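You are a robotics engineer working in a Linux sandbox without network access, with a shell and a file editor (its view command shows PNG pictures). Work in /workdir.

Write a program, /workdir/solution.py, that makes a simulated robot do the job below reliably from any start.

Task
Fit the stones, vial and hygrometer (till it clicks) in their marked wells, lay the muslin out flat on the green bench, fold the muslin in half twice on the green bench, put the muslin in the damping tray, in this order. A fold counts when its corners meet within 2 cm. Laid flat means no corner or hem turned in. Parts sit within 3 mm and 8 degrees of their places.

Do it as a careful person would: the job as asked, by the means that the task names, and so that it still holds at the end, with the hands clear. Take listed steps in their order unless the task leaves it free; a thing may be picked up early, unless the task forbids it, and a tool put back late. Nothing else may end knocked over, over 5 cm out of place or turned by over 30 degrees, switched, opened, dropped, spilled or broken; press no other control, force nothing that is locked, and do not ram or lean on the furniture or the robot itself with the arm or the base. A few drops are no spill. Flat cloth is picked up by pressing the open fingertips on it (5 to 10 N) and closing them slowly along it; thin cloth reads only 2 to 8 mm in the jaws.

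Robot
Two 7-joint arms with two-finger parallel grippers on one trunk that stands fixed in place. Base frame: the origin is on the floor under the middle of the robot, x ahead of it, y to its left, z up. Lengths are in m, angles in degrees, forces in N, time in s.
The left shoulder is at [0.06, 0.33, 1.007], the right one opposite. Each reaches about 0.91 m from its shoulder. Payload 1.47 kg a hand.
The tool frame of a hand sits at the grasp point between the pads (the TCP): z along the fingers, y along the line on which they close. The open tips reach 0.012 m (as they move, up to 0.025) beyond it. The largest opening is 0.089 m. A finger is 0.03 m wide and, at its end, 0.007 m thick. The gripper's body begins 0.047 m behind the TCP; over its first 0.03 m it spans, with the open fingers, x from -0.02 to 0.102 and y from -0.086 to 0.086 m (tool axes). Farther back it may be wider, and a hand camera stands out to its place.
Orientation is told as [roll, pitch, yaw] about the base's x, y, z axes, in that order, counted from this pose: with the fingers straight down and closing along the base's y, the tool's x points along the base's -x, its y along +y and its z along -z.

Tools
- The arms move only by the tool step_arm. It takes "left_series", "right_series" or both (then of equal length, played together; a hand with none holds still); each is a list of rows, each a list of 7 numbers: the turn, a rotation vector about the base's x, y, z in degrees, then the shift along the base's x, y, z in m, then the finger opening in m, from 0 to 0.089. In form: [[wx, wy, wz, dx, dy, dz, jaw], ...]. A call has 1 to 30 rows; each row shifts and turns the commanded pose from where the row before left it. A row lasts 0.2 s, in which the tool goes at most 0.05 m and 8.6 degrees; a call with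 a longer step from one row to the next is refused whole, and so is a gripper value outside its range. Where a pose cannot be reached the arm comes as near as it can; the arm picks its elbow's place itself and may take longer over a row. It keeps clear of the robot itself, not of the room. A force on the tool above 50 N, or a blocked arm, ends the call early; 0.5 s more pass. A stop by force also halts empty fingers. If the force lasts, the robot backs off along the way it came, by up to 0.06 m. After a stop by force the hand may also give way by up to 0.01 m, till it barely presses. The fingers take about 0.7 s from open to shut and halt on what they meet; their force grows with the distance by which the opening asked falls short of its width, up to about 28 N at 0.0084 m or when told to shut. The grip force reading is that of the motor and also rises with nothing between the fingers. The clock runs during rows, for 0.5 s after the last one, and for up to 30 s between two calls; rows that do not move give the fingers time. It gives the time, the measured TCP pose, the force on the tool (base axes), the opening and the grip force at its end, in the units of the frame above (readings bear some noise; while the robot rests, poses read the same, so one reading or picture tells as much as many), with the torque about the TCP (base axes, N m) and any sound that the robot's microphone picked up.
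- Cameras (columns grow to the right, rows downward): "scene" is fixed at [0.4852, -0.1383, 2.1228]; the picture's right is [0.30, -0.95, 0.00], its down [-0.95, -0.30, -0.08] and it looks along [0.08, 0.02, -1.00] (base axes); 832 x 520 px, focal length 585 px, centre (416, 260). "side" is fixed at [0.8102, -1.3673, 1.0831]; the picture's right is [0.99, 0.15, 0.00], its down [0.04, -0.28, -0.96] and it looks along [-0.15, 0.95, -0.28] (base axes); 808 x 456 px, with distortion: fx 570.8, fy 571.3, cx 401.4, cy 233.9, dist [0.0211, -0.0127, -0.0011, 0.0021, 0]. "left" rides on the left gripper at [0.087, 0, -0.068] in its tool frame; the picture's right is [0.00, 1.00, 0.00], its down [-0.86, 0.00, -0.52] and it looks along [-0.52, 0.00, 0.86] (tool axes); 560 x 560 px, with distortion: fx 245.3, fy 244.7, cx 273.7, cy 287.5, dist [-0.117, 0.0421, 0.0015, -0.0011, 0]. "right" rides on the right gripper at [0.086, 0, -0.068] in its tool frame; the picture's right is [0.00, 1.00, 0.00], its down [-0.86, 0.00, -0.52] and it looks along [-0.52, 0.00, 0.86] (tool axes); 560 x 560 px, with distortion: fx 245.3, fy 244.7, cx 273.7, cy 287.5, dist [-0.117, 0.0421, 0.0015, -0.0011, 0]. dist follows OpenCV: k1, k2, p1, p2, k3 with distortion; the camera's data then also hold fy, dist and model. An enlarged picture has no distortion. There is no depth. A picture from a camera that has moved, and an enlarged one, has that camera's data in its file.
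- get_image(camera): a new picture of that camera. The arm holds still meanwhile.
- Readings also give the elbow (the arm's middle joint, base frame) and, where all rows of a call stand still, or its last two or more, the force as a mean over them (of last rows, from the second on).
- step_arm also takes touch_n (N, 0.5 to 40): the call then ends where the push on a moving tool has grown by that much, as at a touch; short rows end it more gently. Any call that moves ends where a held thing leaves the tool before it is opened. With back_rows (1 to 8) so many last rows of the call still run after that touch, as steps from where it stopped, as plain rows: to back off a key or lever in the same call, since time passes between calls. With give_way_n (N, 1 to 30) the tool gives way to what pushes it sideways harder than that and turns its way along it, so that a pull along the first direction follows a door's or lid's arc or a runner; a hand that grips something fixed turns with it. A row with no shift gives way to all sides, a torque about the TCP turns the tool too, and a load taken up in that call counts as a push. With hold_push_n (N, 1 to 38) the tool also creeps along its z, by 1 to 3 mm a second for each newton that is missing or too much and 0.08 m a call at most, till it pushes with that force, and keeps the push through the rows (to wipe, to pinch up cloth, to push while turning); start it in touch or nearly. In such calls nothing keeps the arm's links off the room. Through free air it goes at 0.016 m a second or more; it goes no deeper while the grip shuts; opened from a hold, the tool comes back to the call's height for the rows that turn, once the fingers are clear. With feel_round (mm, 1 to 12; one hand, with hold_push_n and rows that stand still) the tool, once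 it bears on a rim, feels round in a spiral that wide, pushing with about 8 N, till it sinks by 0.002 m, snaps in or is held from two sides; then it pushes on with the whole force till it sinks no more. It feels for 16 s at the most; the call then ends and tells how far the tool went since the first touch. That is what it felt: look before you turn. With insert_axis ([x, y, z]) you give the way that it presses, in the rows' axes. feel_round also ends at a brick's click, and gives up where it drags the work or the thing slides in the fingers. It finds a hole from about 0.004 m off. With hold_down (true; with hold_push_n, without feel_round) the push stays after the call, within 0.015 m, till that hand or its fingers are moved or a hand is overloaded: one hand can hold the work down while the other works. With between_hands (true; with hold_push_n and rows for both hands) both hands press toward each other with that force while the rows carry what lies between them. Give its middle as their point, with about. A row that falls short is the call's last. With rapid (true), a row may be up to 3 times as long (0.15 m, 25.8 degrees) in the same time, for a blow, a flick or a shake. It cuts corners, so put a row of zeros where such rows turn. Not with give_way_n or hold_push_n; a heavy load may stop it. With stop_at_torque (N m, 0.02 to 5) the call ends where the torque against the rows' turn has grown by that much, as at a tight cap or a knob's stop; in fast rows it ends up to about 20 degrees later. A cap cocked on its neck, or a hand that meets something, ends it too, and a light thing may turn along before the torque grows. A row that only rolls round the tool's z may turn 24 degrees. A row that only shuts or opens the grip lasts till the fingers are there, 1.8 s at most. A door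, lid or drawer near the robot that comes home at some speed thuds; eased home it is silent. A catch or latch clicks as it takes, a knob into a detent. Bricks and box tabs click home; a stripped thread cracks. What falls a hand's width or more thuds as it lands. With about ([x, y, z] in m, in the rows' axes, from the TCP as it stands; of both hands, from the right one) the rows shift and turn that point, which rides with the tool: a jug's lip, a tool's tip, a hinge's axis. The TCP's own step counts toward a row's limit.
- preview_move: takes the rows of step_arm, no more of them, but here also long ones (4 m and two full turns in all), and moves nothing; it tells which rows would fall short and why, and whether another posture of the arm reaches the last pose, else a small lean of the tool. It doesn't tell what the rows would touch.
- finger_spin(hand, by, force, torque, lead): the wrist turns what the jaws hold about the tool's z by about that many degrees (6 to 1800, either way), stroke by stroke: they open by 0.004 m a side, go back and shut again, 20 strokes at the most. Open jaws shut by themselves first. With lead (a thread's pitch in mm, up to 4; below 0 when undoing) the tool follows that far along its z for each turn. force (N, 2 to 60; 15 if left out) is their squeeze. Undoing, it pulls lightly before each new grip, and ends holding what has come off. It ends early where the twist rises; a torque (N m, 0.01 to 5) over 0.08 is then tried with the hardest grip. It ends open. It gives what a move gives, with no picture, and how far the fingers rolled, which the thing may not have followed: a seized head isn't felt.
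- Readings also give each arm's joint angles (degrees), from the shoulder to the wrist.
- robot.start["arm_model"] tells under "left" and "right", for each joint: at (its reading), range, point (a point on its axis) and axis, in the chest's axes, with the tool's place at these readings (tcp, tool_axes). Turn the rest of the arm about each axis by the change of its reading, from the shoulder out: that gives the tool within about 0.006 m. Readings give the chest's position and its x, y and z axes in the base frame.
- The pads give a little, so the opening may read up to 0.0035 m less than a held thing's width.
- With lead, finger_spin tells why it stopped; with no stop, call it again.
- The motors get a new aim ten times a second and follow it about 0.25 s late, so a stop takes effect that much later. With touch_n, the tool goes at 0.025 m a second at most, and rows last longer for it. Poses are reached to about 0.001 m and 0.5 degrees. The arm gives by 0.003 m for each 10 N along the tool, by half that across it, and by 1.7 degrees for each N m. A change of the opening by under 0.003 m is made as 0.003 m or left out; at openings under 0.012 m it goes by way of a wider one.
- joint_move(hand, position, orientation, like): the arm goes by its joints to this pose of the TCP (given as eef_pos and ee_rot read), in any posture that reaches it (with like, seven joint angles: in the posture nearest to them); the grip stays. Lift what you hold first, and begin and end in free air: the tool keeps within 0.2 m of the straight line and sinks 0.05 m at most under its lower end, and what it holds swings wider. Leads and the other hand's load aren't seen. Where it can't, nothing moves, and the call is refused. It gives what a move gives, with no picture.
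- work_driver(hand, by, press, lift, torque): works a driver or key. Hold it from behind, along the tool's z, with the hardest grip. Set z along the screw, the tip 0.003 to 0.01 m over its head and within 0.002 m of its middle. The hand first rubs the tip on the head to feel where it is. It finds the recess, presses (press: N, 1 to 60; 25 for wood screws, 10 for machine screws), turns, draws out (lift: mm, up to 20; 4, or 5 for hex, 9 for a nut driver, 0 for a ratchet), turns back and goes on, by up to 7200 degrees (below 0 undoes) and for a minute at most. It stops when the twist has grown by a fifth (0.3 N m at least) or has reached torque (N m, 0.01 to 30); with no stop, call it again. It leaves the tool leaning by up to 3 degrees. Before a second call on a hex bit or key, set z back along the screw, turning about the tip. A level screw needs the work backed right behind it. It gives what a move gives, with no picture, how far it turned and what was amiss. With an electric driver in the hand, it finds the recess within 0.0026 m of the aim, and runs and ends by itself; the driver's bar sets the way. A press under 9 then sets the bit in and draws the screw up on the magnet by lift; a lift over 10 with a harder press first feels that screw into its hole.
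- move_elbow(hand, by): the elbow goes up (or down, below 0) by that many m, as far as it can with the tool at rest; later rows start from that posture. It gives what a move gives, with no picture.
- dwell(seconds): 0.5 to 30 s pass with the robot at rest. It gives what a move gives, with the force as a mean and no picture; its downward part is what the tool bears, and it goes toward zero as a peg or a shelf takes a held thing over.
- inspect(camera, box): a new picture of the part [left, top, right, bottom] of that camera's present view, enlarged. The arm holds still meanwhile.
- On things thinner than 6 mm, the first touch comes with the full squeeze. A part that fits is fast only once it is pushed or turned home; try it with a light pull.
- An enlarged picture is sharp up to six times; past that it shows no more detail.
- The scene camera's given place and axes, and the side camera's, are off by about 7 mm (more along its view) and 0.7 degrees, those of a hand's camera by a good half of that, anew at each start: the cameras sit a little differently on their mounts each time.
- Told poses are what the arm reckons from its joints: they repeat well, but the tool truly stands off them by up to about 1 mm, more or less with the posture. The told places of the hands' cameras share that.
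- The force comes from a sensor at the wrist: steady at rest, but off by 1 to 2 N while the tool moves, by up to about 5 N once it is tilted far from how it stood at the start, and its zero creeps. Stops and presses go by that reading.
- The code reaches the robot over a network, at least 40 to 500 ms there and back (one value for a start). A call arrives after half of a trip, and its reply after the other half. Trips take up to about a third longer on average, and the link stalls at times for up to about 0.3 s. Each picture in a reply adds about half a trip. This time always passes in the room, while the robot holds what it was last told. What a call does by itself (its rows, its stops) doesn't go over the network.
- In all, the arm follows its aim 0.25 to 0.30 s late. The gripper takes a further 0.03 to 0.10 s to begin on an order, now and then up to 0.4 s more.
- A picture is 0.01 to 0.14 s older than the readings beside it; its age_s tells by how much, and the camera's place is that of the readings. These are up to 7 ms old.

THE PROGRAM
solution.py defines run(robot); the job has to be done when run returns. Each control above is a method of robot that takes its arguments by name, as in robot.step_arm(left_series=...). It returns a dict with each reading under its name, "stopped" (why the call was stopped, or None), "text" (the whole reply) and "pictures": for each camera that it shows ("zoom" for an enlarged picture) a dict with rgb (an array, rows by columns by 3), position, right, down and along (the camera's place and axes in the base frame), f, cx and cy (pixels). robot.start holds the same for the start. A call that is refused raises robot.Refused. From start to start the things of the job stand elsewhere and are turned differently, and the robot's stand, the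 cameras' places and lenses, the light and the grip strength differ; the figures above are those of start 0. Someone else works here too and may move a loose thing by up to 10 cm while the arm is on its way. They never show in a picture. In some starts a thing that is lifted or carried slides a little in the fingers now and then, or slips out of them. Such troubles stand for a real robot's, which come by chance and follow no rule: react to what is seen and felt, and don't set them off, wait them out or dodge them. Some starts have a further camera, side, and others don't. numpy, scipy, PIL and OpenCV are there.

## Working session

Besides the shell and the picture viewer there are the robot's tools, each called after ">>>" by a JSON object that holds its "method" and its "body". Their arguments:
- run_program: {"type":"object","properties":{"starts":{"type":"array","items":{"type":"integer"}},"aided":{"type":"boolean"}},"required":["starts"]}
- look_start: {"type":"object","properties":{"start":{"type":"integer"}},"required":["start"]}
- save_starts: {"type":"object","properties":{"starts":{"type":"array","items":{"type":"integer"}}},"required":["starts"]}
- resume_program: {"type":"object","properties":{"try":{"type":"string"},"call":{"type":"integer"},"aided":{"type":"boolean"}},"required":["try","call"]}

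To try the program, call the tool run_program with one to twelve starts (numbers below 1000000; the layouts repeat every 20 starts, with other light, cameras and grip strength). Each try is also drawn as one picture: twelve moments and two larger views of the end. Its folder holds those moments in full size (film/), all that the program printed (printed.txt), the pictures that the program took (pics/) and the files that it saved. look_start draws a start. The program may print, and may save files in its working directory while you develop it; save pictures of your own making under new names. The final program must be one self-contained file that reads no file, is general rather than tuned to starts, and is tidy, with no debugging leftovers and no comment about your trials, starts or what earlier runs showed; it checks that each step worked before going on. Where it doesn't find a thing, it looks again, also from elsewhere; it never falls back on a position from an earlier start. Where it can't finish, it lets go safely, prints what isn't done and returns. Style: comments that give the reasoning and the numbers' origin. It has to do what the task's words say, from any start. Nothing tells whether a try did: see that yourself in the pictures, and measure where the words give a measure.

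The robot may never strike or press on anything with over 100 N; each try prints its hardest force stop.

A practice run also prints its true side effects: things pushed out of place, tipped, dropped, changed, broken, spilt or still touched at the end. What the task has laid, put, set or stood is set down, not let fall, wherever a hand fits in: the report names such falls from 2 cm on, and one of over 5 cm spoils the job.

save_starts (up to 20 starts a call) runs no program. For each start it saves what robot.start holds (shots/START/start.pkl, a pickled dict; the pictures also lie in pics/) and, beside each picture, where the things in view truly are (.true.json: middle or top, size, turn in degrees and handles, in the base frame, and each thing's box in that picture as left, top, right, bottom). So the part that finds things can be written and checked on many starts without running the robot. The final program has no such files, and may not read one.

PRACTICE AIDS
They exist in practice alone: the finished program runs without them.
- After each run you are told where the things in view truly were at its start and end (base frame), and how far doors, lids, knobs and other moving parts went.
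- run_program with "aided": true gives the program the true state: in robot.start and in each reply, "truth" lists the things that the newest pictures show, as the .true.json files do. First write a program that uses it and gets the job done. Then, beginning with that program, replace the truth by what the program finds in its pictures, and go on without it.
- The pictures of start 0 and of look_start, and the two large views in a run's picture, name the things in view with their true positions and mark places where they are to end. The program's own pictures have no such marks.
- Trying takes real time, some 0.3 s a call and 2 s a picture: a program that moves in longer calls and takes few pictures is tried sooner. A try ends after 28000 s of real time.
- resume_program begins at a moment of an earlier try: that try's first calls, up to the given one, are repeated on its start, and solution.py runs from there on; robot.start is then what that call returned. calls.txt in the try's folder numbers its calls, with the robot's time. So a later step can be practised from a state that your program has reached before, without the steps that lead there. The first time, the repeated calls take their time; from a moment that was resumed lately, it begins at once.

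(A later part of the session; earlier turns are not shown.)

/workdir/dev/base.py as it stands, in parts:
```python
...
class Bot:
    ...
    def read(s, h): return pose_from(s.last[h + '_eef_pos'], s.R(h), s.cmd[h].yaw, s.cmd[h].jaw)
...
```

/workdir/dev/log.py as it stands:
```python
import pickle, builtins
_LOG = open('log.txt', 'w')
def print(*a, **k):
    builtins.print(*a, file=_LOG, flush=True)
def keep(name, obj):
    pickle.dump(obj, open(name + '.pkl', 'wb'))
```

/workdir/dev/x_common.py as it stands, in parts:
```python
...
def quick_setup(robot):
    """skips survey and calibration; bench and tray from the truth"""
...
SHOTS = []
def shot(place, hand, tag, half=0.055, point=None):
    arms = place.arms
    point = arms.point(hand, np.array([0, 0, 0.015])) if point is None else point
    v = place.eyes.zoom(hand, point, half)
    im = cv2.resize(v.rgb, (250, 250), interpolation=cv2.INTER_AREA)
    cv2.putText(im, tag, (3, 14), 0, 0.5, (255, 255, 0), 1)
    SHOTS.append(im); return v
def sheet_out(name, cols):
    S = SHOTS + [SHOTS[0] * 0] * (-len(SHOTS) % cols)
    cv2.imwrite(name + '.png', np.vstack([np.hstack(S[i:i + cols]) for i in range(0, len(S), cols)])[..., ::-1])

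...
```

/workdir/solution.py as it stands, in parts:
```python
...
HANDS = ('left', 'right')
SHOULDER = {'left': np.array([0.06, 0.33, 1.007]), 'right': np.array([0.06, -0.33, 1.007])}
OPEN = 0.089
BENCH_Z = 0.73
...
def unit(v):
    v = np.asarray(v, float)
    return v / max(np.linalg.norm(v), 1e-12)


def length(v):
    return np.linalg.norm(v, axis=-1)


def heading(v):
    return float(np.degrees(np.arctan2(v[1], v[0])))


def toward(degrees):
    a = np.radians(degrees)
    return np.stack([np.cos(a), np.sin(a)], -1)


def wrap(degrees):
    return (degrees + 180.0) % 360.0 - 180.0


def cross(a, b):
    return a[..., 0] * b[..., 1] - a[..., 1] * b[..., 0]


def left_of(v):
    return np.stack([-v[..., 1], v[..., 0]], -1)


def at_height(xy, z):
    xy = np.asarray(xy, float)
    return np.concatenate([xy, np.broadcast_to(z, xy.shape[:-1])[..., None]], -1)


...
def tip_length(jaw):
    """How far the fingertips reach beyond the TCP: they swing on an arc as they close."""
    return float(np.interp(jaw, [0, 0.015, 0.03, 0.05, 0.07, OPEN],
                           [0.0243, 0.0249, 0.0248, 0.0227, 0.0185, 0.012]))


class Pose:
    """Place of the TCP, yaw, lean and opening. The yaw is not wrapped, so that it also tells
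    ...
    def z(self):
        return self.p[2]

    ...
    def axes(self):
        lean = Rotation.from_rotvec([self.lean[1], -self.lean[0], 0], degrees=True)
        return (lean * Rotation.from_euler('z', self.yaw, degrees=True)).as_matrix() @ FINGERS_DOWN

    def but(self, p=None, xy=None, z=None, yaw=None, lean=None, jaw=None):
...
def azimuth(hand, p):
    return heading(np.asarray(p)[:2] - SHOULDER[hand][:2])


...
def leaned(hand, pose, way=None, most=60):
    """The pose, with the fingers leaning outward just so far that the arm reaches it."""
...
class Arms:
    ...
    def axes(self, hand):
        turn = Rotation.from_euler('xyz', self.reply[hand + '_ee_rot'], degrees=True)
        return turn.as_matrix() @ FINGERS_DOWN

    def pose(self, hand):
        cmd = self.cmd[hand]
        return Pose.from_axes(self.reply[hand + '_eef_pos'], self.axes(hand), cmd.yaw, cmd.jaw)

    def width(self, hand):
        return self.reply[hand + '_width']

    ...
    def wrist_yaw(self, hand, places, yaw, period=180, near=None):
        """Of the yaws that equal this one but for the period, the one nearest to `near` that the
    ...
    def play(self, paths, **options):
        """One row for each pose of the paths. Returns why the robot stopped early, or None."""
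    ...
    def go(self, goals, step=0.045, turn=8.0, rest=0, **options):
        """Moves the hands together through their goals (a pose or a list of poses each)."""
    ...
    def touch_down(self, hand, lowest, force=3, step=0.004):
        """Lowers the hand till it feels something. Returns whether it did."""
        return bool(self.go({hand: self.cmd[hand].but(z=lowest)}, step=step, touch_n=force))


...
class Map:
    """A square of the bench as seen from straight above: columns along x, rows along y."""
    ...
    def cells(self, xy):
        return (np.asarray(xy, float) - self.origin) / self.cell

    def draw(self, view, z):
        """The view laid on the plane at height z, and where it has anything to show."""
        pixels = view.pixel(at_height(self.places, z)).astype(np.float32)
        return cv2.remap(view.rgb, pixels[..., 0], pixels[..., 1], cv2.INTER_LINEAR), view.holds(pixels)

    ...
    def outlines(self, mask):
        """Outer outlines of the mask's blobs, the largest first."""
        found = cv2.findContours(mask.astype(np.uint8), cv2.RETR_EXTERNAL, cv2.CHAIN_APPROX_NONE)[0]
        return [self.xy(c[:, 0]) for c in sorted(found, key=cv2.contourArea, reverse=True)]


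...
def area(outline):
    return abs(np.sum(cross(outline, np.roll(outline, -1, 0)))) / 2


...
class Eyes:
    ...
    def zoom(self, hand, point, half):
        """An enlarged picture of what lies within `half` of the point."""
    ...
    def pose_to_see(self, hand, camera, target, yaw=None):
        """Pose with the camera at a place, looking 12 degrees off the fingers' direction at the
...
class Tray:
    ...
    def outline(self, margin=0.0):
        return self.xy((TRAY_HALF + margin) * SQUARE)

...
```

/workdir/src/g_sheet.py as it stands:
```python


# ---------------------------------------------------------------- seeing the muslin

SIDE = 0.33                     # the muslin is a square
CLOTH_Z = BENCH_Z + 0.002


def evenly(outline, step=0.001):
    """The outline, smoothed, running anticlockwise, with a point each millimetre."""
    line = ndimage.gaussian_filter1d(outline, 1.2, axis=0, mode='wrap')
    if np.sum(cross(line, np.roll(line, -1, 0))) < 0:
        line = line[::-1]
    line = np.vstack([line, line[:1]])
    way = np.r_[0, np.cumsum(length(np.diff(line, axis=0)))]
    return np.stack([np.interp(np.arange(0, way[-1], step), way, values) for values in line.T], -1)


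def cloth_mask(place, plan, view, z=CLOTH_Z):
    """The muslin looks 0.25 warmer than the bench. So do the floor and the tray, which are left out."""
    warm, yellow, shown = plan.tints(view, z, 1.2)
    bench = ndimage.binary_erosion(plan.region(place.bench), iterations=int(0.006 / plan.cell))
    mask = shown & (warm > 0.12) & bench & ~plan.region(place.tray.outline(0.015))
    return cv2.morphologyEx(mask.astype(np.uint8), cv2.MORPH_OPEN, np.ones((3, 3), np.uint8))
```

>>> {"method": "resume_program", "body": {"try": "006_start2", "call": 113, "aided": true}}

```text
start 2: the program ran to its end; ended at 372 s after 128 calls; force stops 0; side effects: none; picture: runs/014_start2/film.png
truly, at the start (base frame, m): damping tray middle [0.374, -0.443, 0.745], turned -172.0 degrees; clay stone middle [0.414, -0.327, 0.749], turned 8.0 degrees; clay stone middle [0.423, -0.394, 0.749], turned 8.0 degrees; clay stone middle [0.432, -0.461, 0.749], turned 8.0 degrees; water vial middle [0.319, -0.45, 0.774], turned 8.0 degrees; hygrometer middle [0.306, -0.351, 0.748], turned -172.0 degrees; muslin middle [0.534, 0.27, 0.747], its own corners [[0.589, 0.259, 0.731], [0.632, 0.229, 0.74], [0.479, 0.326, 0.746], [0.42, 0.321, 0.731]], 23% lying open; green bench top [0.58, -0.18, 0.73], turned -90.0 degrees; damper top [0.368, -0.4, 0.737], turned -172.0 degrees; filter flannel middle [0.675, -0.653, 0.75], its own corners [[0.663, -0.658, 0.731], [0.598, -0.74, 0.74], [0.628, -0.741, 0.771], [0.797, -0.591, 0.731]], 26% lying open
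truly, at the end (base frame, m): damping tray middle [0.374, -0.443, 0.745], turned -172.0 degrees; clay stone middle [0.414, -0.327, 0.749], turned 8.0 degrees; clay stone middle [0.423, -0.394, 0.749], turned 8.0 degrees; clay stone middle [0.432, -0.461, 0.749], turned 8.0 degrees; water vial middle [0.319, -0.45, 0.774], turned 8.0 degrees; hygrometer middle [0.306, -0.351, 0.748], turned -172.0 degrees; muslin middle [0.489, 0.099, 0.733], its own corners [[0.343, -0.067, 0.748], [0.659, -0.067, 0.731], [0.607, 0.266, 0.732], [0.338, 0.231, 0.731]], 91% lying open; green bench top [0.58, -0.18, 0.73], turned -90.0 degrees; damper top [0.368, -0.4, 0.737], turned -172.0 degrees
```

```bash
cd /workdir; cat runs/014_start2/log.txt | cut -c1-250
```

```text
fingers left [ 3.2 -3.1 -1.9] 0.16
fingers right [ 2.7 -2.4 -2.8] 0.17
   J [-95.7, 46.1, 128.1, 122.8, -34.6, 89.6, 42.8] [143.7, 28.8, -144.0, 124.6, 17.0, 80.0, -6.9]
   J [9.3, -22.2, 0.1, 125.1, 0.1, 77.2, 9.6] [3.7, -22.2, 4.7, 125.1, 1.8, 77.2, 7.6]
[[ 0.289 -0.057]
 [ 0.618 -0.064]
 [ 0.596  0.258]
 [ 0.305  0.247]]
   STOP stopped in row 1 (right hand): the held thing left the tool; the commanded pose is now the measured one
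   STOP stopped in row 1 (right hand): the held thing left the tool; the commanded pose is now the measured one
   J [0.1, -20.4, -2.9, 140.8, -1.9, 59.4, -1.2] [24.5, -1.5, 30.6, 152.8, 2.3, 28.3, 146.4]
```

View /workdir/runs/014_start2/sheet.png

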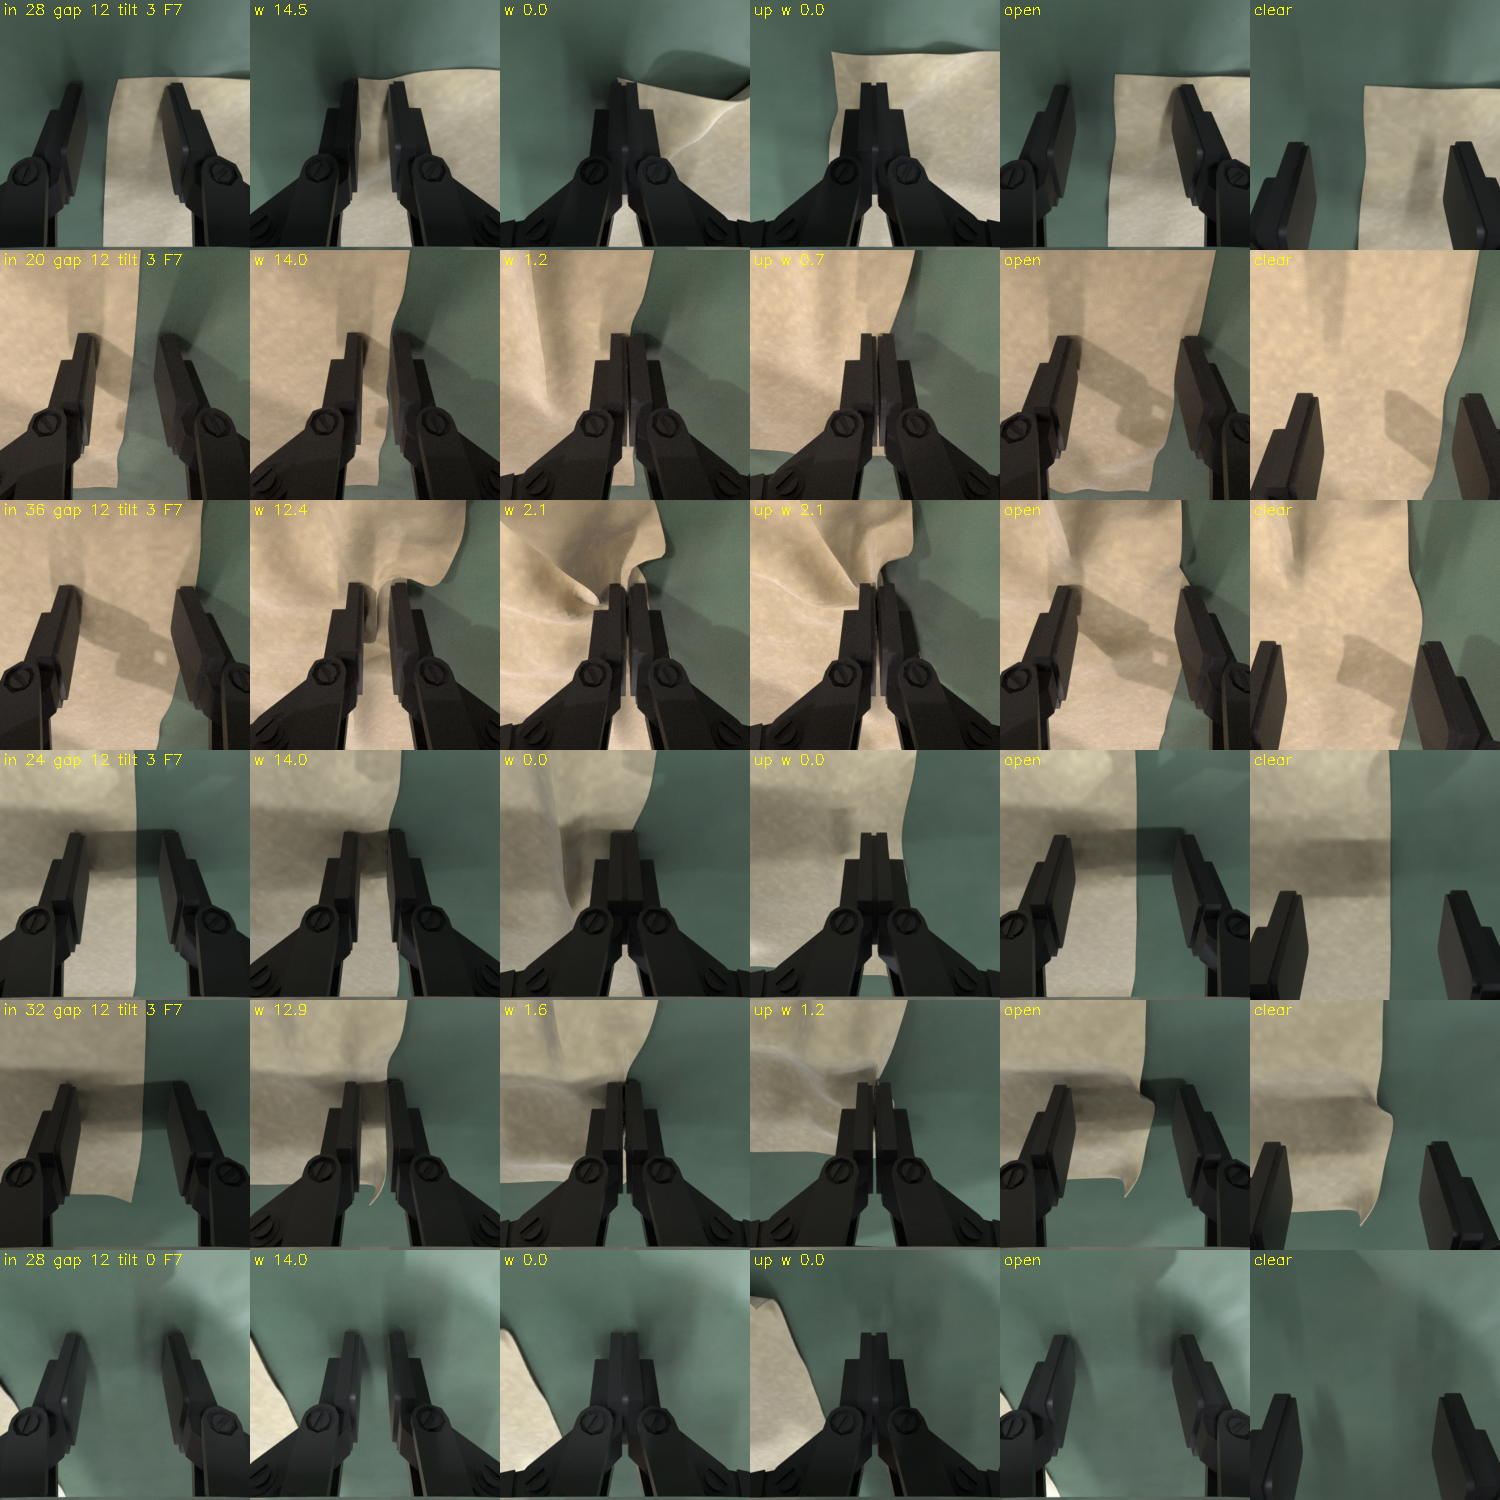

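```bash
cd /workdir; cat >> src/g_sheet.py <<'EOF'


class Corner:
    """A tip of the muslin's outline. `hems` point from it along the outline, backward and forward.
    The score is 1 for a sharp right angle between long straight hems, and less for a fold's end."""

    def __init__(self, outline, index):
        self.index, self.p, count = index, outline[index], len(outline)
        self.hems, middles, straight = [], [], []
        for way in (-1, 1):
            near = outline[(index + way * np.arange(4, 32)) % count]
            middles.append(near.mean(0))
            hem = np.linalg.svd(near - middles[-1])[2][0]
            self.hems.append(hem * np.sign(hem @ (middles[-1] - self.p)))
            runs = (outline[(index + way * np.arange(3, k)) % count] for k in range(20, 90, 10))
            straight.append(sum(abs(cross(r - r[0], unit(r[-1] - r[0]))).max() < 0.0015 + 4e-5 * len(r) for r in runs))
        back, forth = self.hems
        self.angle = np.degrees(np.arccos(np.clip(back @ forth, -1, 1)))
        apex = middles[0] + back * cross(middles[1] - middles[0], forth) / (cross(back, forth) + 1e-9)
        blunt = length(outline[(index + np.arange(-8, 9)) % count] - apex).min()
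        self.score = (np.exp(-((self.angle - 90) / 18) ** 2 - (max(blunt - 0.002, 0) / 0.003) ** 2)
                      * (0.45 + 0.55 * min(straight) / 7))
        self.inward = unit(back + forth)


def corners_of(outline):
    """The places where the outline turns left by more than 22 degrees within 14 mm."""
    before, after = outline - np.roll(outline, 14, 0), np.roll(outline, -14, 0) - outline
    turn = np.degrees(np.arctan2(cross(before, after), np.sum(before * after, 1)))
    peaks = (turn == ndimage.maximum_filter1d(turn, 41, mode='wrap')) & (turn > 22)
    return [Corner(outline, index) for index in np.flatnonzero(peaks)]


class Sheet:
    """The muslin as seen from above."""

    def __init__(self, outline):
        self.outline = evenly(outline)
        self.area, self.corners = area(self.outline), corners_of(self.outline)
        self.centre = (self.outline.min(0) + self.outline.max(0)) / 2
EOF
cat > dev/x_cloth.py <<'EOF'

LIKE = {'left': [10, 0, 0, 110, 0, 75, 0], 'right': [-10, 0, 0, 110, 0, 75, 0]}
PLANS = []

class Grip:
    """outer pad `skip` from the corner along `way`, inner pad `jaw` further; shifted by `side`"""
    def __init__(s, corner, way, skip, jaw, side=np.zeros(2)):
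        s.corner, s.way, s.skip, s.jaw, s.side = np.array(corner), unit(way), skip, jaw, side
    @property
    def middle(s): return s.corner + s.side + (s.skip + s.jaw / 2) * s.way

def style_grip(style, p, hem, side):
    if style == 'Y': return Grip(p, hem, 0.008, 0.042, 0.012 * side)
    if style == 'Y2': return Grip(p, hem, 0.008, 0.042, 0.003 * side)
    if style == 'X': return Grip(p, side, 0.006, 0.036, 0.014 * hem)
    if style == 'D': return Grip(p, hem + side, 0.012, 0.040)
    if style == 'D2': return Grip(p, hem + side, 0.006, 0.034)
    if style == 'E': return Grip(p, hem + side, -0.015, 0.056)

class Cloth:
    def __init__(s, place):
        s.place, s.arms, s.eyes = place, place.arms, place.eyes
        s.near = max(place.bench[:, 0].min() + 0.04, 0.30)
        top = place.tray.outline(0.02)[:, 1].max()
        s.mid = min((top + place.bench[:, 1].max()) / 2, max(0.1, top + 0.22))
        s.centre = np.array([0.55, 0.22])
    def rest(s, h):
        arms = s.arms; side = 1 if h == 'left' else -1
        return Pose([0.36, side * 0.40, 1.0], 180, jaw=OPEN)
    def unwind(s):
        arms = s.arms
        for h in HANDS:
            j = arms.reply[h + '_joint angles']
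            if abs(j[2]) > 50:
                q = arms.cmd[h]
                try:
                    arms.reply = arms.robot.joint_move(hand=h, position=q.p.tolist(), orientation=list(arms.reply[h + '_ee_rot']), like=[azimuth(h, q.p), 0, 0, 110, 0, 75, 0])
                    arms.cmd[h] = arms.pose(h); print('   unwound', h, j, arms.reply[h + '_joint angles'])
                except arms.robot.Refused as e: print('   refused', e)
    def look(s, tag):
        arms, eyes = s.arms, s.eyes
        up = {h: arms.cmd[h].but(z=max(0.88, arms.cmd[h].z)) for h in HANDS}
        for k in range(2):
            target = at_height(s.centre, BENCH_Z)
            q = eyes.pose_to_see('left', target + [0, 0, 0.5], target)
            arms.go({'left': [up['left'], q][k:], 'right': [up['right'], s.rest('right')][k:]}, step=0.048)
            s.unwind()
            v = eyes.look('left', [100, 10, 450, 360]); T = [t for t in eyes.truth or [] if t['name'] == 'muslin']
            plan = Map(s.centre, 0.36, 0.001)
            sheet = Sheet(plan.outlines(cloth_mask(s.place, plan, v))[0])
            moved = length(sheet.centre - s.centre); s.centre = sheet.centre
            if moved < 0.1: break
        plan = Map(sheet.centre, 0.24, 0.001); im = plan.draw(v, CLOTH_Z)[0]
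        t = T[0] if T else {}
        for p in t.get('own_corners', []): cv2.circle(im, tuple(map(int, plan.cells(p[:2]))), 3, (0, 0, 255), -1)
        im = np.ascontiguousarray(im[::-1])
        for c in sheet.corners:
            if c.score > 0.1:
                u = plan.cells(c.p).astype(int); cv2.putText(im, '%.1f' % c.score, (int(u[0]) - 12, int(480 - u[1]) - 6), 0, 0.6, (255, 0, 0), 2)
        cv2.putText(im, '%s o%.2f a%.2f' % (tag, t.get('lies_open', -1), sheet.area / SIDE ** 2), (5, 22), 0, 0.75, (255, 255, 0), 2)
        PLANS.append(cv2.resize(im, (375, 375), interpolation=cv2.INTER_AREA))
        S = PLANS + [PLANS[0] * 0] * (-len(PLANS) % 4)
        cv2.imwrite('plans.png', np.vstack([np.hstack(S[i:i + 4]) for i in range(0, len(S), 4)])[..., ::-1])
        print('LOOK', tag, 't', arms.reply['time'], t.get('own_corners'), t.get('lies_open'), t.get('top_z'))
        keep('look%d' % len(PLANS), dict(view=v.__dict__ | dict(tool=v.tool.__dict__), truth=t, outline=sheet.outline, tag=tag))
        s.truth = t
        return sheet
    def refine(s, h, g):
        v = s.eyes.zoom(h, at_height(g.corner, CLOTH_Z), 0.07)
        plan = Map(g.corner, 0.06, 0.0005)
        found = plan.outlines(cloth_mask(s.place, plan, v))
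        cs = [c for c in corners_of(evenly(found[0])) if length(c.p - g.corner) < 0.015] if found else []
        if cs:
            c = min(cs, key=lambda c: length(c.p - g.corner)); print('   refine', h, ((c.p - g.corner) * 1e3).round(1), round(c.score, 2)); g.corner = c.p
        else: print('   refine', h, 'none')
    def pinch(s, G, near=None, push=7, shots=False):
        arms = s.arms; Q = {}
        for h, g in G.items():
            yaw = arms.wrist_yaw(h, g.middle, heading(g.way) + 90, near=(near or {}).get(h, 180))
            Q[h] = Pose([*g.middle, 0.81], yaw, jaw=OPEN)
            out = unit(g.middle - SHOULDER[h][:2]); w = left_of(g.way); g.leanway = w * np.sign(w @ out)
            Q[h] = leaned(h, Q[h], g.leanway, most=30)
        arms.go({h: [q.but(z=0.9), q] for h, q in Q.items()}, step=0.048)
        for h, g in G.items(): s.refine(h, g)
        for h, g in G.items():
            q = Q[h].but(jaw=g.jaw); z = q.axes[:, 2]
            Q[h] = q.but(p=at_height(g.middle, CLOTH_Z + 0.008) - tip_length(g.jaw) * z + [0, 0, 0.015 * length(z[:2])])
        arms.go(Q)
        for h in G: arms.touch_down(h, Q[h].z - 0.02)
        P = {}
        for h, g in G.items():
            c = arms.cmd[h]
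            P[h] = [c] * 3 + [c.but(jaw=j, xy=c.xy + (g.jaw - j) / 2 * g.way) for j in [*np.linspace(g.jaw, 0.014, 7)[1:], 0, 0]]
        arms.play(P, hold_push_n=push)
        if shots:
            for h in G: shot(s.place, h, 'pinch %.1f' % (arms.width(h) * 1e3))
        arms.go({h: arms.pose(h).but(z=arms.pose(h).z + 0.03) for h in G})
        print('   widths', [arms.width(h) for h in G])
        return all(arms.width(h) > 0.0004 for h in G)
    def release(s, G, ways, pressed=False, shots=False):
        arms = s.arms
        if shots:
            for h in G: shot(s.place, h, 'down %.1f' % (arms.width(h) * 1e3))
        P = {h: [arms.cmd[h].but(jaw=j, xy=arms.cmd[h].xy - j / 2 * ways[h]) for j in np.linspace(0.014, G[h].jaw + 0.004, 5)] for h in G}
        if pressed: arms.play({h: [arms.cmd[h]] * 2 + P[h] for h in G}, hold_push_n=3)
        else: arms.play(P)
        if shots:
            for h in G: shot(s.place, h, 'open')
        arms.go({h: arms.cmd[h].but(z=0.82) for h in G}, step=0.02)
    def lay(s, G, out, pressed=False, shots=False):
        """G gripped; `out` = outward normal of the held edge; ends with that pointing along +-x"""
        arms = s.arms
        d = 1 if out[0] > 0 else -1
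        spin = wrap(heading([d, 0]) - heading(out))
        yaw = {h: arms.cmd[h].yaw + spin for h in HANDS}
        ways = {h: toward(heading(G[h].way) + spin) for h in HANDS}
        span = length(arms.cmd['left'].xy - arms.cmd['right'].xy)
        def at(x, z, span):
            return {h: leaned(h, Pose([x, s.mid + sg * span / 2, z], yaw[h]), way=(1, 0)) for h, sg in zip(HANDS, (1, -1))}
        def through(pts, span, **k):
            poses = [at(x, z, span) for x, z in pts]
            return arms.go({h: [p[h] for p in poses] for h in HANDS}, **k)
        arms.go({h: arms.cmd[h].but(z=0.85) for h in HANDS})
        x0 = s.near + 0.48 if d < 0 else s.near - 0.02
        through([(0.5, 1.13)], span - 0.015)
        through([(0.5, 1.13)], 0.46, step=0.005, touch_n=2.5)
        span = length(arms.cmd['left'].xy - arms.cmd['right'].xy) - 0.006; print('   span', round(span, 3), [arms.width(h) for h in HANDS])
        through([(x0, 1.13)], span, rest=2)
        through([(x0 + d * 0.04, 1.055), (x0 + d * 0.12, 1.03), (x0 + d * 0.41, 0.775), (x0 + d * 0.47, 0.759)], span, step=0.03)
        s.release(G, ways, pressed, shots)
        s.centre = np.array([x0 + d * 0.32, s.mid])
    def edge(s, sheet, out):
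        """the two corners of the side that faces `out`; left hand's first"""
        cs = []
        for sg in (1, -1):
            diag = unit(np.array(out) + [0, sg]); cs.append(sheet.outline[np.argmax(sheet.outline @ diag)])
        hem = unit(cs[1] - cs[0]); side = left_of(hem) * np.sign(left_of(hem) @ (sheet.centre - cs[0]))
        return cs, hem, side
    def fine(s, sheet, out, style, **k):
        cs, hem, side = s.edge(sheet, out)
        G = {'left': style_grip(style, cs[0], hem, side), 'right': style_grip(style, cs[1], -hem, side)}
        if s.pinch(G, near={'left': 200, 'right': 160} if style[0] != 'X' else {'left': 270, 'right': 90}, shots=k.get('shots')): s.lay(G, -side, **k)
        else: s.release(G, {h: G[h].way for h in G})
    def fold(s, sheet, style, lean=0, shots=True, back=0.0):
        arms = s.arms
        cs, hem, side = s.edge(sheet, (1, 0)); ts = s.edge(sheet, (-1, 0))[0]
        G = {'left': style_grip(style, cs[0], hem, side), 'right': style_grip(style, cs[1], -hem, side)}
        if not s.pinch(G, near={'left': 200, 'right': 160} if style[0] != 'X' else {'left': 270, 'right': 90}, shots=shots):
            return s.release(G, {h: G[h].way for h in G})
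        P = {}
        for h, c, t in zip(HANDS, cs, ts):
            a = arms.cmd[h]; off = a.xy - c
            end = t + off - 2 * (off @ side) * side + back * side
            P[h] = [a.but(xy=a.xy + u * (end - a.xy), z=z, lean=a.lean * (1 - u) - lean * u * side) for u, z in ((0.15, 0.83), (0.5, 0.875), (0.85, 0.82), (1, 0.78), (1, 0.764 - 0.024 * (1 - np.cos(np.radians(lean))) + 0.012 * np.sin(np.radians(lean))))]
        arms.go(P, step=0.025)
        s.release(G, {h: np.zeros(2) for h in G}, shots=shots)
        s.centre = s.centre + 0.08 * side
EOF
cat > dev/x3.py <<'EOF'

def run(robot):
    import traceback
    try:
        place = quick_setup(robot); c = Cloth(place); c.centre = np.array([0.45, 0.1])
        sh = c.look('start')
        c.fine(sh, (1, 0), 'Y', shots=True); sh = c.look('Y away'); sheet_out('sheet', 6)
        c.fine(sh, (-1, 0), 'D', shots=True); sh = c.look('D toward'); sheet_out('sheet', 6)
        c.fold(sh, 'D'); sh = c.look('fold D'); sheet_out('sheet', 6)
    except Exception:
        print(traceback.format_exc())
EOF
cat dev/log.py src/[a-g]_*.py dev/x_common.py dev/x_cloth.py dev/x3.py > solution.py; python3 -c "import ast;ast.parse(open('solution.py').read())"
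```

```text
(no output)
```

>>> {"method": "resume_program", "body": {"try": "006_start2", "call": 113, "aided": true}}

```text
start 2: the program ran to its end; ended at 333 s after 67 calls; force stops 0; side effects: none; picture: runs/015_start2/film.png
truly, at the start (base frame, m): damping tray middle [0.374, -0.443, 0.745], turned -172.0 degrees; clay stone middle [0.414, -0.327, 0.749], turned 8.0 degrees; clay stone middle [0.423, -0.394, 0.749], turned 8.0 degrees; clay stone middle [0.432, -0.461, 0.749], turned 8.0 degrees; water vial middle [0.319, -0.45, 0.774], turned 8.0 degrees; hygrometer middle [0.306, -0.351, 0.748], turned -172.0 degrees; muslin middle [0.534, 0.27, 0.747], its own corners [[0.589, 0.259, 0.731], [0.632, 0.229, 0.74], [0.479, 0.326, 0.746], [0.42, 0.321, 0.731]], 23% lying open; green bench top [0.58, -0.18, 0.73], turned -90.0 degrees; damper top [0.368, -0.4, 0.737], turned -172.0 degrees; filter flannel middle [0.675, -0.653, 0.75], its own corners [[0.663, -0.658, 0.731], [0.598, -0.74, 0.74], [0.628, -0.741, 0.771], [0.797, -0.591, 0.731]], 26% lying open
truly, at the end (base frame, m): damping tray middle [0.374, -0.443, 0.745], turned -172.0 degrees; clay stone middle [0.414, -0.327, 0.749], turned 8.0 degrees; clay stone middle [0.423, -0.394, 0.749], turned 8.0 degrees; clay stone middle [0.432, -0.461, 0.749], turned 8.0 degrees; water vial middle [0.319, -0.45, 0.774], turned 8.0 degrees; hygrometer middle [0.306, -0.351, 0.748], turned -172.0 degrees; muslin middle [0.494, 0.101, 0.735], its own corners [[0.444, -0.06, 0.735], [0.48, -0.045, 0.732], [0.513, 0.221, 0.733], [0.46, 0.235, 0.73]], 35% lying open; green bench top [0.58, -0.18, 0.73], turned -90.0 degrees; damper top [0.368, -0.4, 0.737], turned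 -172.0 degrees
```

```bash
cd /workdir; cat runs/015_start2/log.txt | cut -c1-250; cat > dev/stack.py <<'EOF'
import sys, cv2, numpy as np
ims=[cv2.imread(f) for f in sys.argv[2:]]; ims=[i for i in ims if i is not None]; w=max(i.shape[1] for i in ims)
cv2.imwrite(sys.argv[1], np.vstack([np.pad(i,((0,0),(0,w-i.shape[1]),(0,0))) for i in ims]))
EOF
python3 dev/stack.py v/a.png runs/015_start2/plans.png runs/015_start2/sheet.png
```

```text
fingers left [ 2.9 -3.2 -2.3] 0.15
fingers right [ 2.9 -2.8 -3.1] 0.17
   unwound left [-81.9, 42.7, 139.0, 114.3, -32.9, 89.2, 29.8] [-1.6, -30.0, 22.4, 116.2, 13.6, 80.2, -12.2]
   unwound right [133.7, 37.9, -153.6, 141.1, 16.6, 74.5, -29.5] [-12.4, -33.2, -0.6, 141.5, -0.2, 71.9, -12.6]
LOOK start t 248.5 [[0.289, -0.057, 0.741], [0.618, -0.064, 0.731], [0.596, 0.258, 0.73], [0.305, 0.247, 0.731]] 0.94 0.75
   refine left [ 2.9 -8.8] 0.0
   refine right [ 7.9 -1. ] 0.51
   widths [0.0021, 0.0021]
   span 0.251 [0.0021, 0.0021]
LOOK Y away t 283.3 [[0.441, -0.073, 0.742], [0.767, -0.075, 0.731], [0.769, 0.222, 0.737], [0.457, 0.234, 0.731]] 0.9 0.751
   refine left [ 2.5 -3.4] 0.5
   refine right [4.5 3.6] 0.59
   widths [0.0023, 0.0]
LOOK D toward t 305.0 [[0.45, -0.061, 0.742], [0.766, -0.076, 0.731], [0.768, 0.222, 0.737], [0.461, 0.23, 0.731]] 0.88 0.753
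   refine left [-2.6  3. ] 0.55
   refine right [6.5 1.7] 0.75
   widths [0.0021, 0.0021]
LOOK fold D t 333.1 [[0.444, -0.06, 0.735], [0.48, -0.045, 0.732], [0.513, 0.221, 0.733], [0.46, 0.235, 0.73]] 0.35 0.767
```

View /workdir/v/a.png

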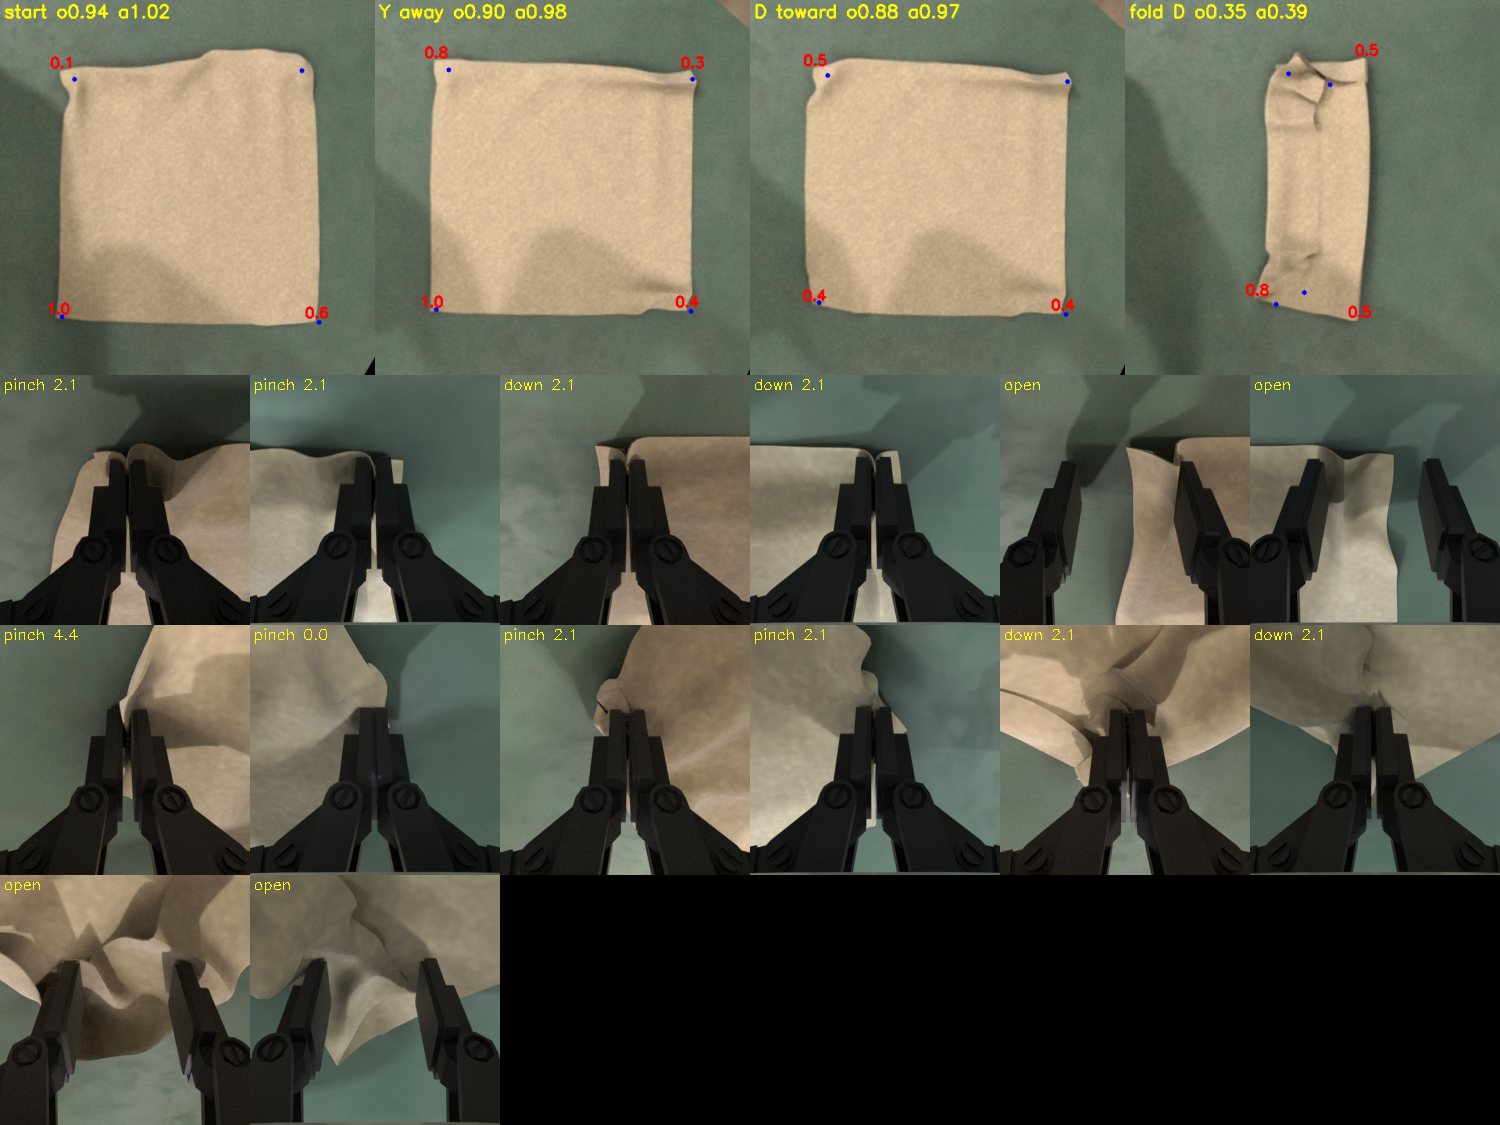

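```bash
cd /workdir; cat >> dev/x_cloth.py <<'EOF'
    def drape(s, sheet, way, hands=HANDS, jaw=0.045, inset=0.018, shots=False, lean=25, tag=''):
        """folds along the middle line across `way`, and lays down moving along `way`"""
        arms = s.arms; way = np.array(way, float)
        box = cv2.boxPoints(cv2.minAreaRect(sheet.outline.astype(np.float32))).astype(float)
        axes = [unit(box[(k + 1) % 4] - box[k]) for k in range(4)]
        u = max(axes, key=lambda a: a @ way); v = left_of(u); v = v * np.sign(v @ [0.7, 1])
        O = sheet.outline; c = box.mean(0); a, b = (O - c) @ u, (O - c) @ v
        G = {}
        for h, sg in zip(HANDS, (1, -1)):
            if h not in hands: continue
            side = b[(abs(a) < 0.02) & (b * sg > 0)].mean()
            band = abs(b - side * 0.75) < 0.01 if len(hands) == 2 else abs(b) < 0.04
            lo, hi = np.median(a[band & (a < 0)]), np.median(a[band & (a > 0)])
            m = c + u * (lo + hi) / 2 + v * (side - sg * inset if len(hands) == 2 else 0)
            G[h] = Grip(m - u * jaw / 2, u, 0, jaw); G[h].half = (hi - lo) / 2
        print('   drape', {h: (g.middle.round(3), round(g.half, 3)) for h, g in G.items()})
        Q = {}
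        for h, g in G.items():
            out = v * (1 if h == 'left' else -1)          # camera outward
            yaw = arms.wrist_yaw(h, g.middle, heading(out) + 180, period=360 if len(hands) == 2 else 180, near=180)
            q = leaned(h, Pose([*g.middle, 0.755], yaw, jaw=jaw), v * np.sign(v @ (g.middle - SHOULDER[h][:2])), most=30); z = q.axes[:, 2]
            Q[h] = q.but(p=at_height(g.middle, CLOTH_Z + 0.012) - tip_length(jaw) * z + [0, 0, 0.015 * length(z[:2])])
        arms.go({h: [q.but(z=0.9), q] for h, q in Q.items()}, step=0.048)
        for h in G: arms.touch_down(h, Q[h].z - 0.02)
        arms.play({h: [arms.cmd[h]] * 3 + [arms.cmd[h].but(jaw=j) for j in [*np.linspace(jaw, 0.014, 7)[1:], 0, 0]] for h in G}, hold_push_n=8)
        if shots:
            for h in G: shot(s.place, h, 'pinch %.1f' % (arms.width(h) * 1e3))
        A = {h: arms.pose(h) for h in G}; half = np.mean([g.half for g in G.values()])
        arms.go({h: A[h].but(z=A[h].z + 0.03) for h in G}); print('   widths', [arms.width(h) for h in G])
        top = 0.755 + half
        def through(pts, **k):
            arms.go({h: [A[h].but(xy=A[h].xy + d * u, z=z, lean=A[h].lean - l * u) for d, z, l in pts] for h in G}, **k)
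        through([(0, top - 0.04, 0), (-0.09, top + 0.01, 0)], step=0.03, rest=2)
        if shots: s.side_shot()
        drop = 0.024 * (1 - np.cos(np.radians(lean))) - 0.007 * np.sin(np.radians(lean))
        through([(-0.06, top - 0.03, 0), (0.0, top - 0.05, 0), (0.10, 0.78, lean), (0.135, 0.763 - drop, lean)], step=0.025)
        s.release(G, {h: u for h in G}, shots=shots)
        s.centre = c + 0.06 * u
    def side_shot(s):
        r = s.arms.robot
        try: im = r.inspect(camera='side', box=[200, 120, 420, 340])['pictures']['zoom']['rgb']
        except Exception: return
        SHOTS.append(cv2.resize(im, (250, 250), interpolation=cv2.INTER_AREA))
EOF
cat > dev/x4.py <<'EOF'

def run(robot):
    import traceback
    try:
        place = quick_setup(robot); c = Cloth(place); c.centre = np.array([0.45, 0.1]); arms = place.arms
        sh = c.look('start')
        for h, p in (('left', (0.305, 0.247)), ('right', (0.289, -0.057))):
            for yaw in (90, 180, 270):
                q = Pose([*(np.array(p) + 0.03 * toward(yaw)), 0.775], yaw, jaw=OPEN)
                arms.go({h: [arms.cmd[h].but(z=0.85), q.but(z=0.85), q]}, step=0.048)
                shot(place, h, 'yaw %d' % yaw, 0.04, at_height(p, 0.735))
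            arms.go({h: [arms.cmd[h].but(z=0.85), c.rest(h)]}, step=0.048)
        sheet_out('sheet', 6)
        c.drape(sh, (-1, 0), shots=True); sh = c.look('fold 1'); sheet_out('sheet', 6)
        c.drape(sh, (0, -1), hands=('right',), shots=True); sh = c.look('fold 2'); sheet_out('sheet', 6)
    except Exception:
        print(traceback.format_exc())
EOF
cat dev/log.py src/[a-g]_*.py dev/x_common.py dev/x_cloth.py dev/x4.py > solution.py; python3 -c "import ast;ast.parse(open('solution.py').read())"
```

```text
(no output)
```

>>> {"method": "resume_program", "body": {"try": "006_start2", "call": 113, "aided": true}}

```text
start 2: the program ran to its end; ended at 356 s after 60 calls; force stops 0; side effects: none; picture: runs/016_start2/film.png
truly, at the start (base frame, m): damping tray middle [0.374, -0.443, 0.745], turned -172.0 degrees; clay stone middle [0.414, -0.327, 0.749], turned 8.0 degrees; clay stone middle [0.423, -0.394, 0.749], turned 8.0 degrees; clay stone middle [0.432, -0.461, 0.749], turned 8.0 degrees; water vial middle [0.319, -0.45, 0.774], turned 8.0 degrees; hygrometer middle [0.306, -0.351, 0.748], turned -172.0 degrees; muslin middle [0.534, 0.27, 0.747], its own corners [[0.589, 0.259, 0.731], [0.632, 0.229, 0.74], [0.479, 0.326, 0.746], [0.42, 0.321, 0.731]], 23% lying open; green bench top [0.58, -0.18, 0.73], turned -90.0 degrees; damper top [0.368, -0.4, 0.737], turned -172.0 degrees; filter flannel middle [0.675, -0.653, 0.75], its own corners [[0.663, -0.658, 0.731], [0.598, -0.74, 0.74], [0.628, -0.741, 0.771], [0.797, -0.591, 0.731]], 26% lying open
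truly, at the end (base frame, m): damping tray middle [0.374, -0.443, 0.745], turned -172.0 degrees; clay stone middle [0.414, -0.327, 0.749], turned 8.0 degrees; clay stone middle [0.423, -0.394, 0.749], turned 8.0 degrees; clay stone middle [0.432, -0.461, 0.749], turned 8.0 degrees; water vial middle [0.319, -0.45, 0.774], turned 8.0 degrees; hygrometer middle [0.306, -0.351, 0.748], turned -172.0 degrees; muslin middle [0.412, 0.062, 0.734], its own corners [[0.48, 0.13, 0.731], [0.487, 0.132, 0.737], [0.498, 0.139, 0.734], [0.467, 0.145, 0.733]], 26% lying open; green bench top [0.58, -0.18, 0.73], turned -90.0 degrees; damper top [0.368, -0.4, 0.737], turned -172.0 degrees
```

```bash
cd /workdir; R=runs/016_start2; cat $R/log.txt | cut -c1-250; python3 dev/stack.py v/a.png $R/plans.png $R/sheet.png
```

```text
fingers left [ 2.9 -3.2 -2.3] 0.15
fingers right [ 2.9 -2.8 -3.1] 0.17
   unwound left [-81.9, 42.7, 139.0, 114.3, -32.9, 89.2, 29.8] [-1.6, -30.0, 22.4, 116.2, 13.6, 80.2, -12.2]
   unwound right [133.7, 37.9, -153.6, 141.1, 16.6, 74.5, -29.5] [-12.4, -33.2, -0.6, 141.5, -0.2, 71.9, -12.6]
LOOK start t 248.5 [[0.289, -0.057, 0.741], [0.618, -0.064, 0.731], [0.596, 0.258, 0.73], [0.305, 0.247, 0.731]] 0.94 0.75
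   drape {'left': (array([0.451, 0.256]), np.float64(0.159)), 'right': (array([ 0.449, -0.049]), np.float64(0.167))}
   widths [0.0021, 0.0021]
   TEXT ["left hand out of reach, approached as far as the arm can: row 12 (row 12: the arm would meet the robot's body; short by 0.017 m and 0.0 degrees)"]
   off left [ 0.0311 -0.0004  0.0138]
   off right [ 0.0153 -0.0016  0.0062]
   unwound left [122.0, -26.0, -57.8, 96.3, 152.1, -87.6, -149.6] [4.9, -40.1, 17.3, 123.3, 14.0, 83.9, -14.1]
   unwound right [135.8, 37.2, -155.2, 141.1, 15.5, 74.1, -28.6] [-12.4, -33.5, -0.8, 141.8, 0.0, 71.6, -13.3]
LOOK fold 1 t 323.3 [[0.488, -0.069, 0.731], [0.485, -0.069, 0.732], [0.506, 0.277, 0.731], [0.483, 0.267, 0.731]] 0.5 0.754
   drape {'right': (array([0.411, 0.109]), np.float64(0.178))}
   widths [0.0039]
   TEXT ['right hand out of reach, approached as far as the arm can: row 7 (row 7: the arm would meet the other arm; short by 0.009 m and 0.0 degrees)']
   off right [-0.0026 -0.0315 -0.019 ]
   unwound right [-127.8, 55.3, 133.5, 138.8, -36.5, 86.7, 23.9] [-12.6, -33.4, -0.7, 141.6, 0.2, 71.8, -13.0]
LOOK fold 2 t 355.8 [[0.48, 0.13, 0.731], [0.487, 0.132, 0.737], [0.498, 0.139, 0.734], [0.467, 0.145, 0.733]] 0.26 0.754
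```

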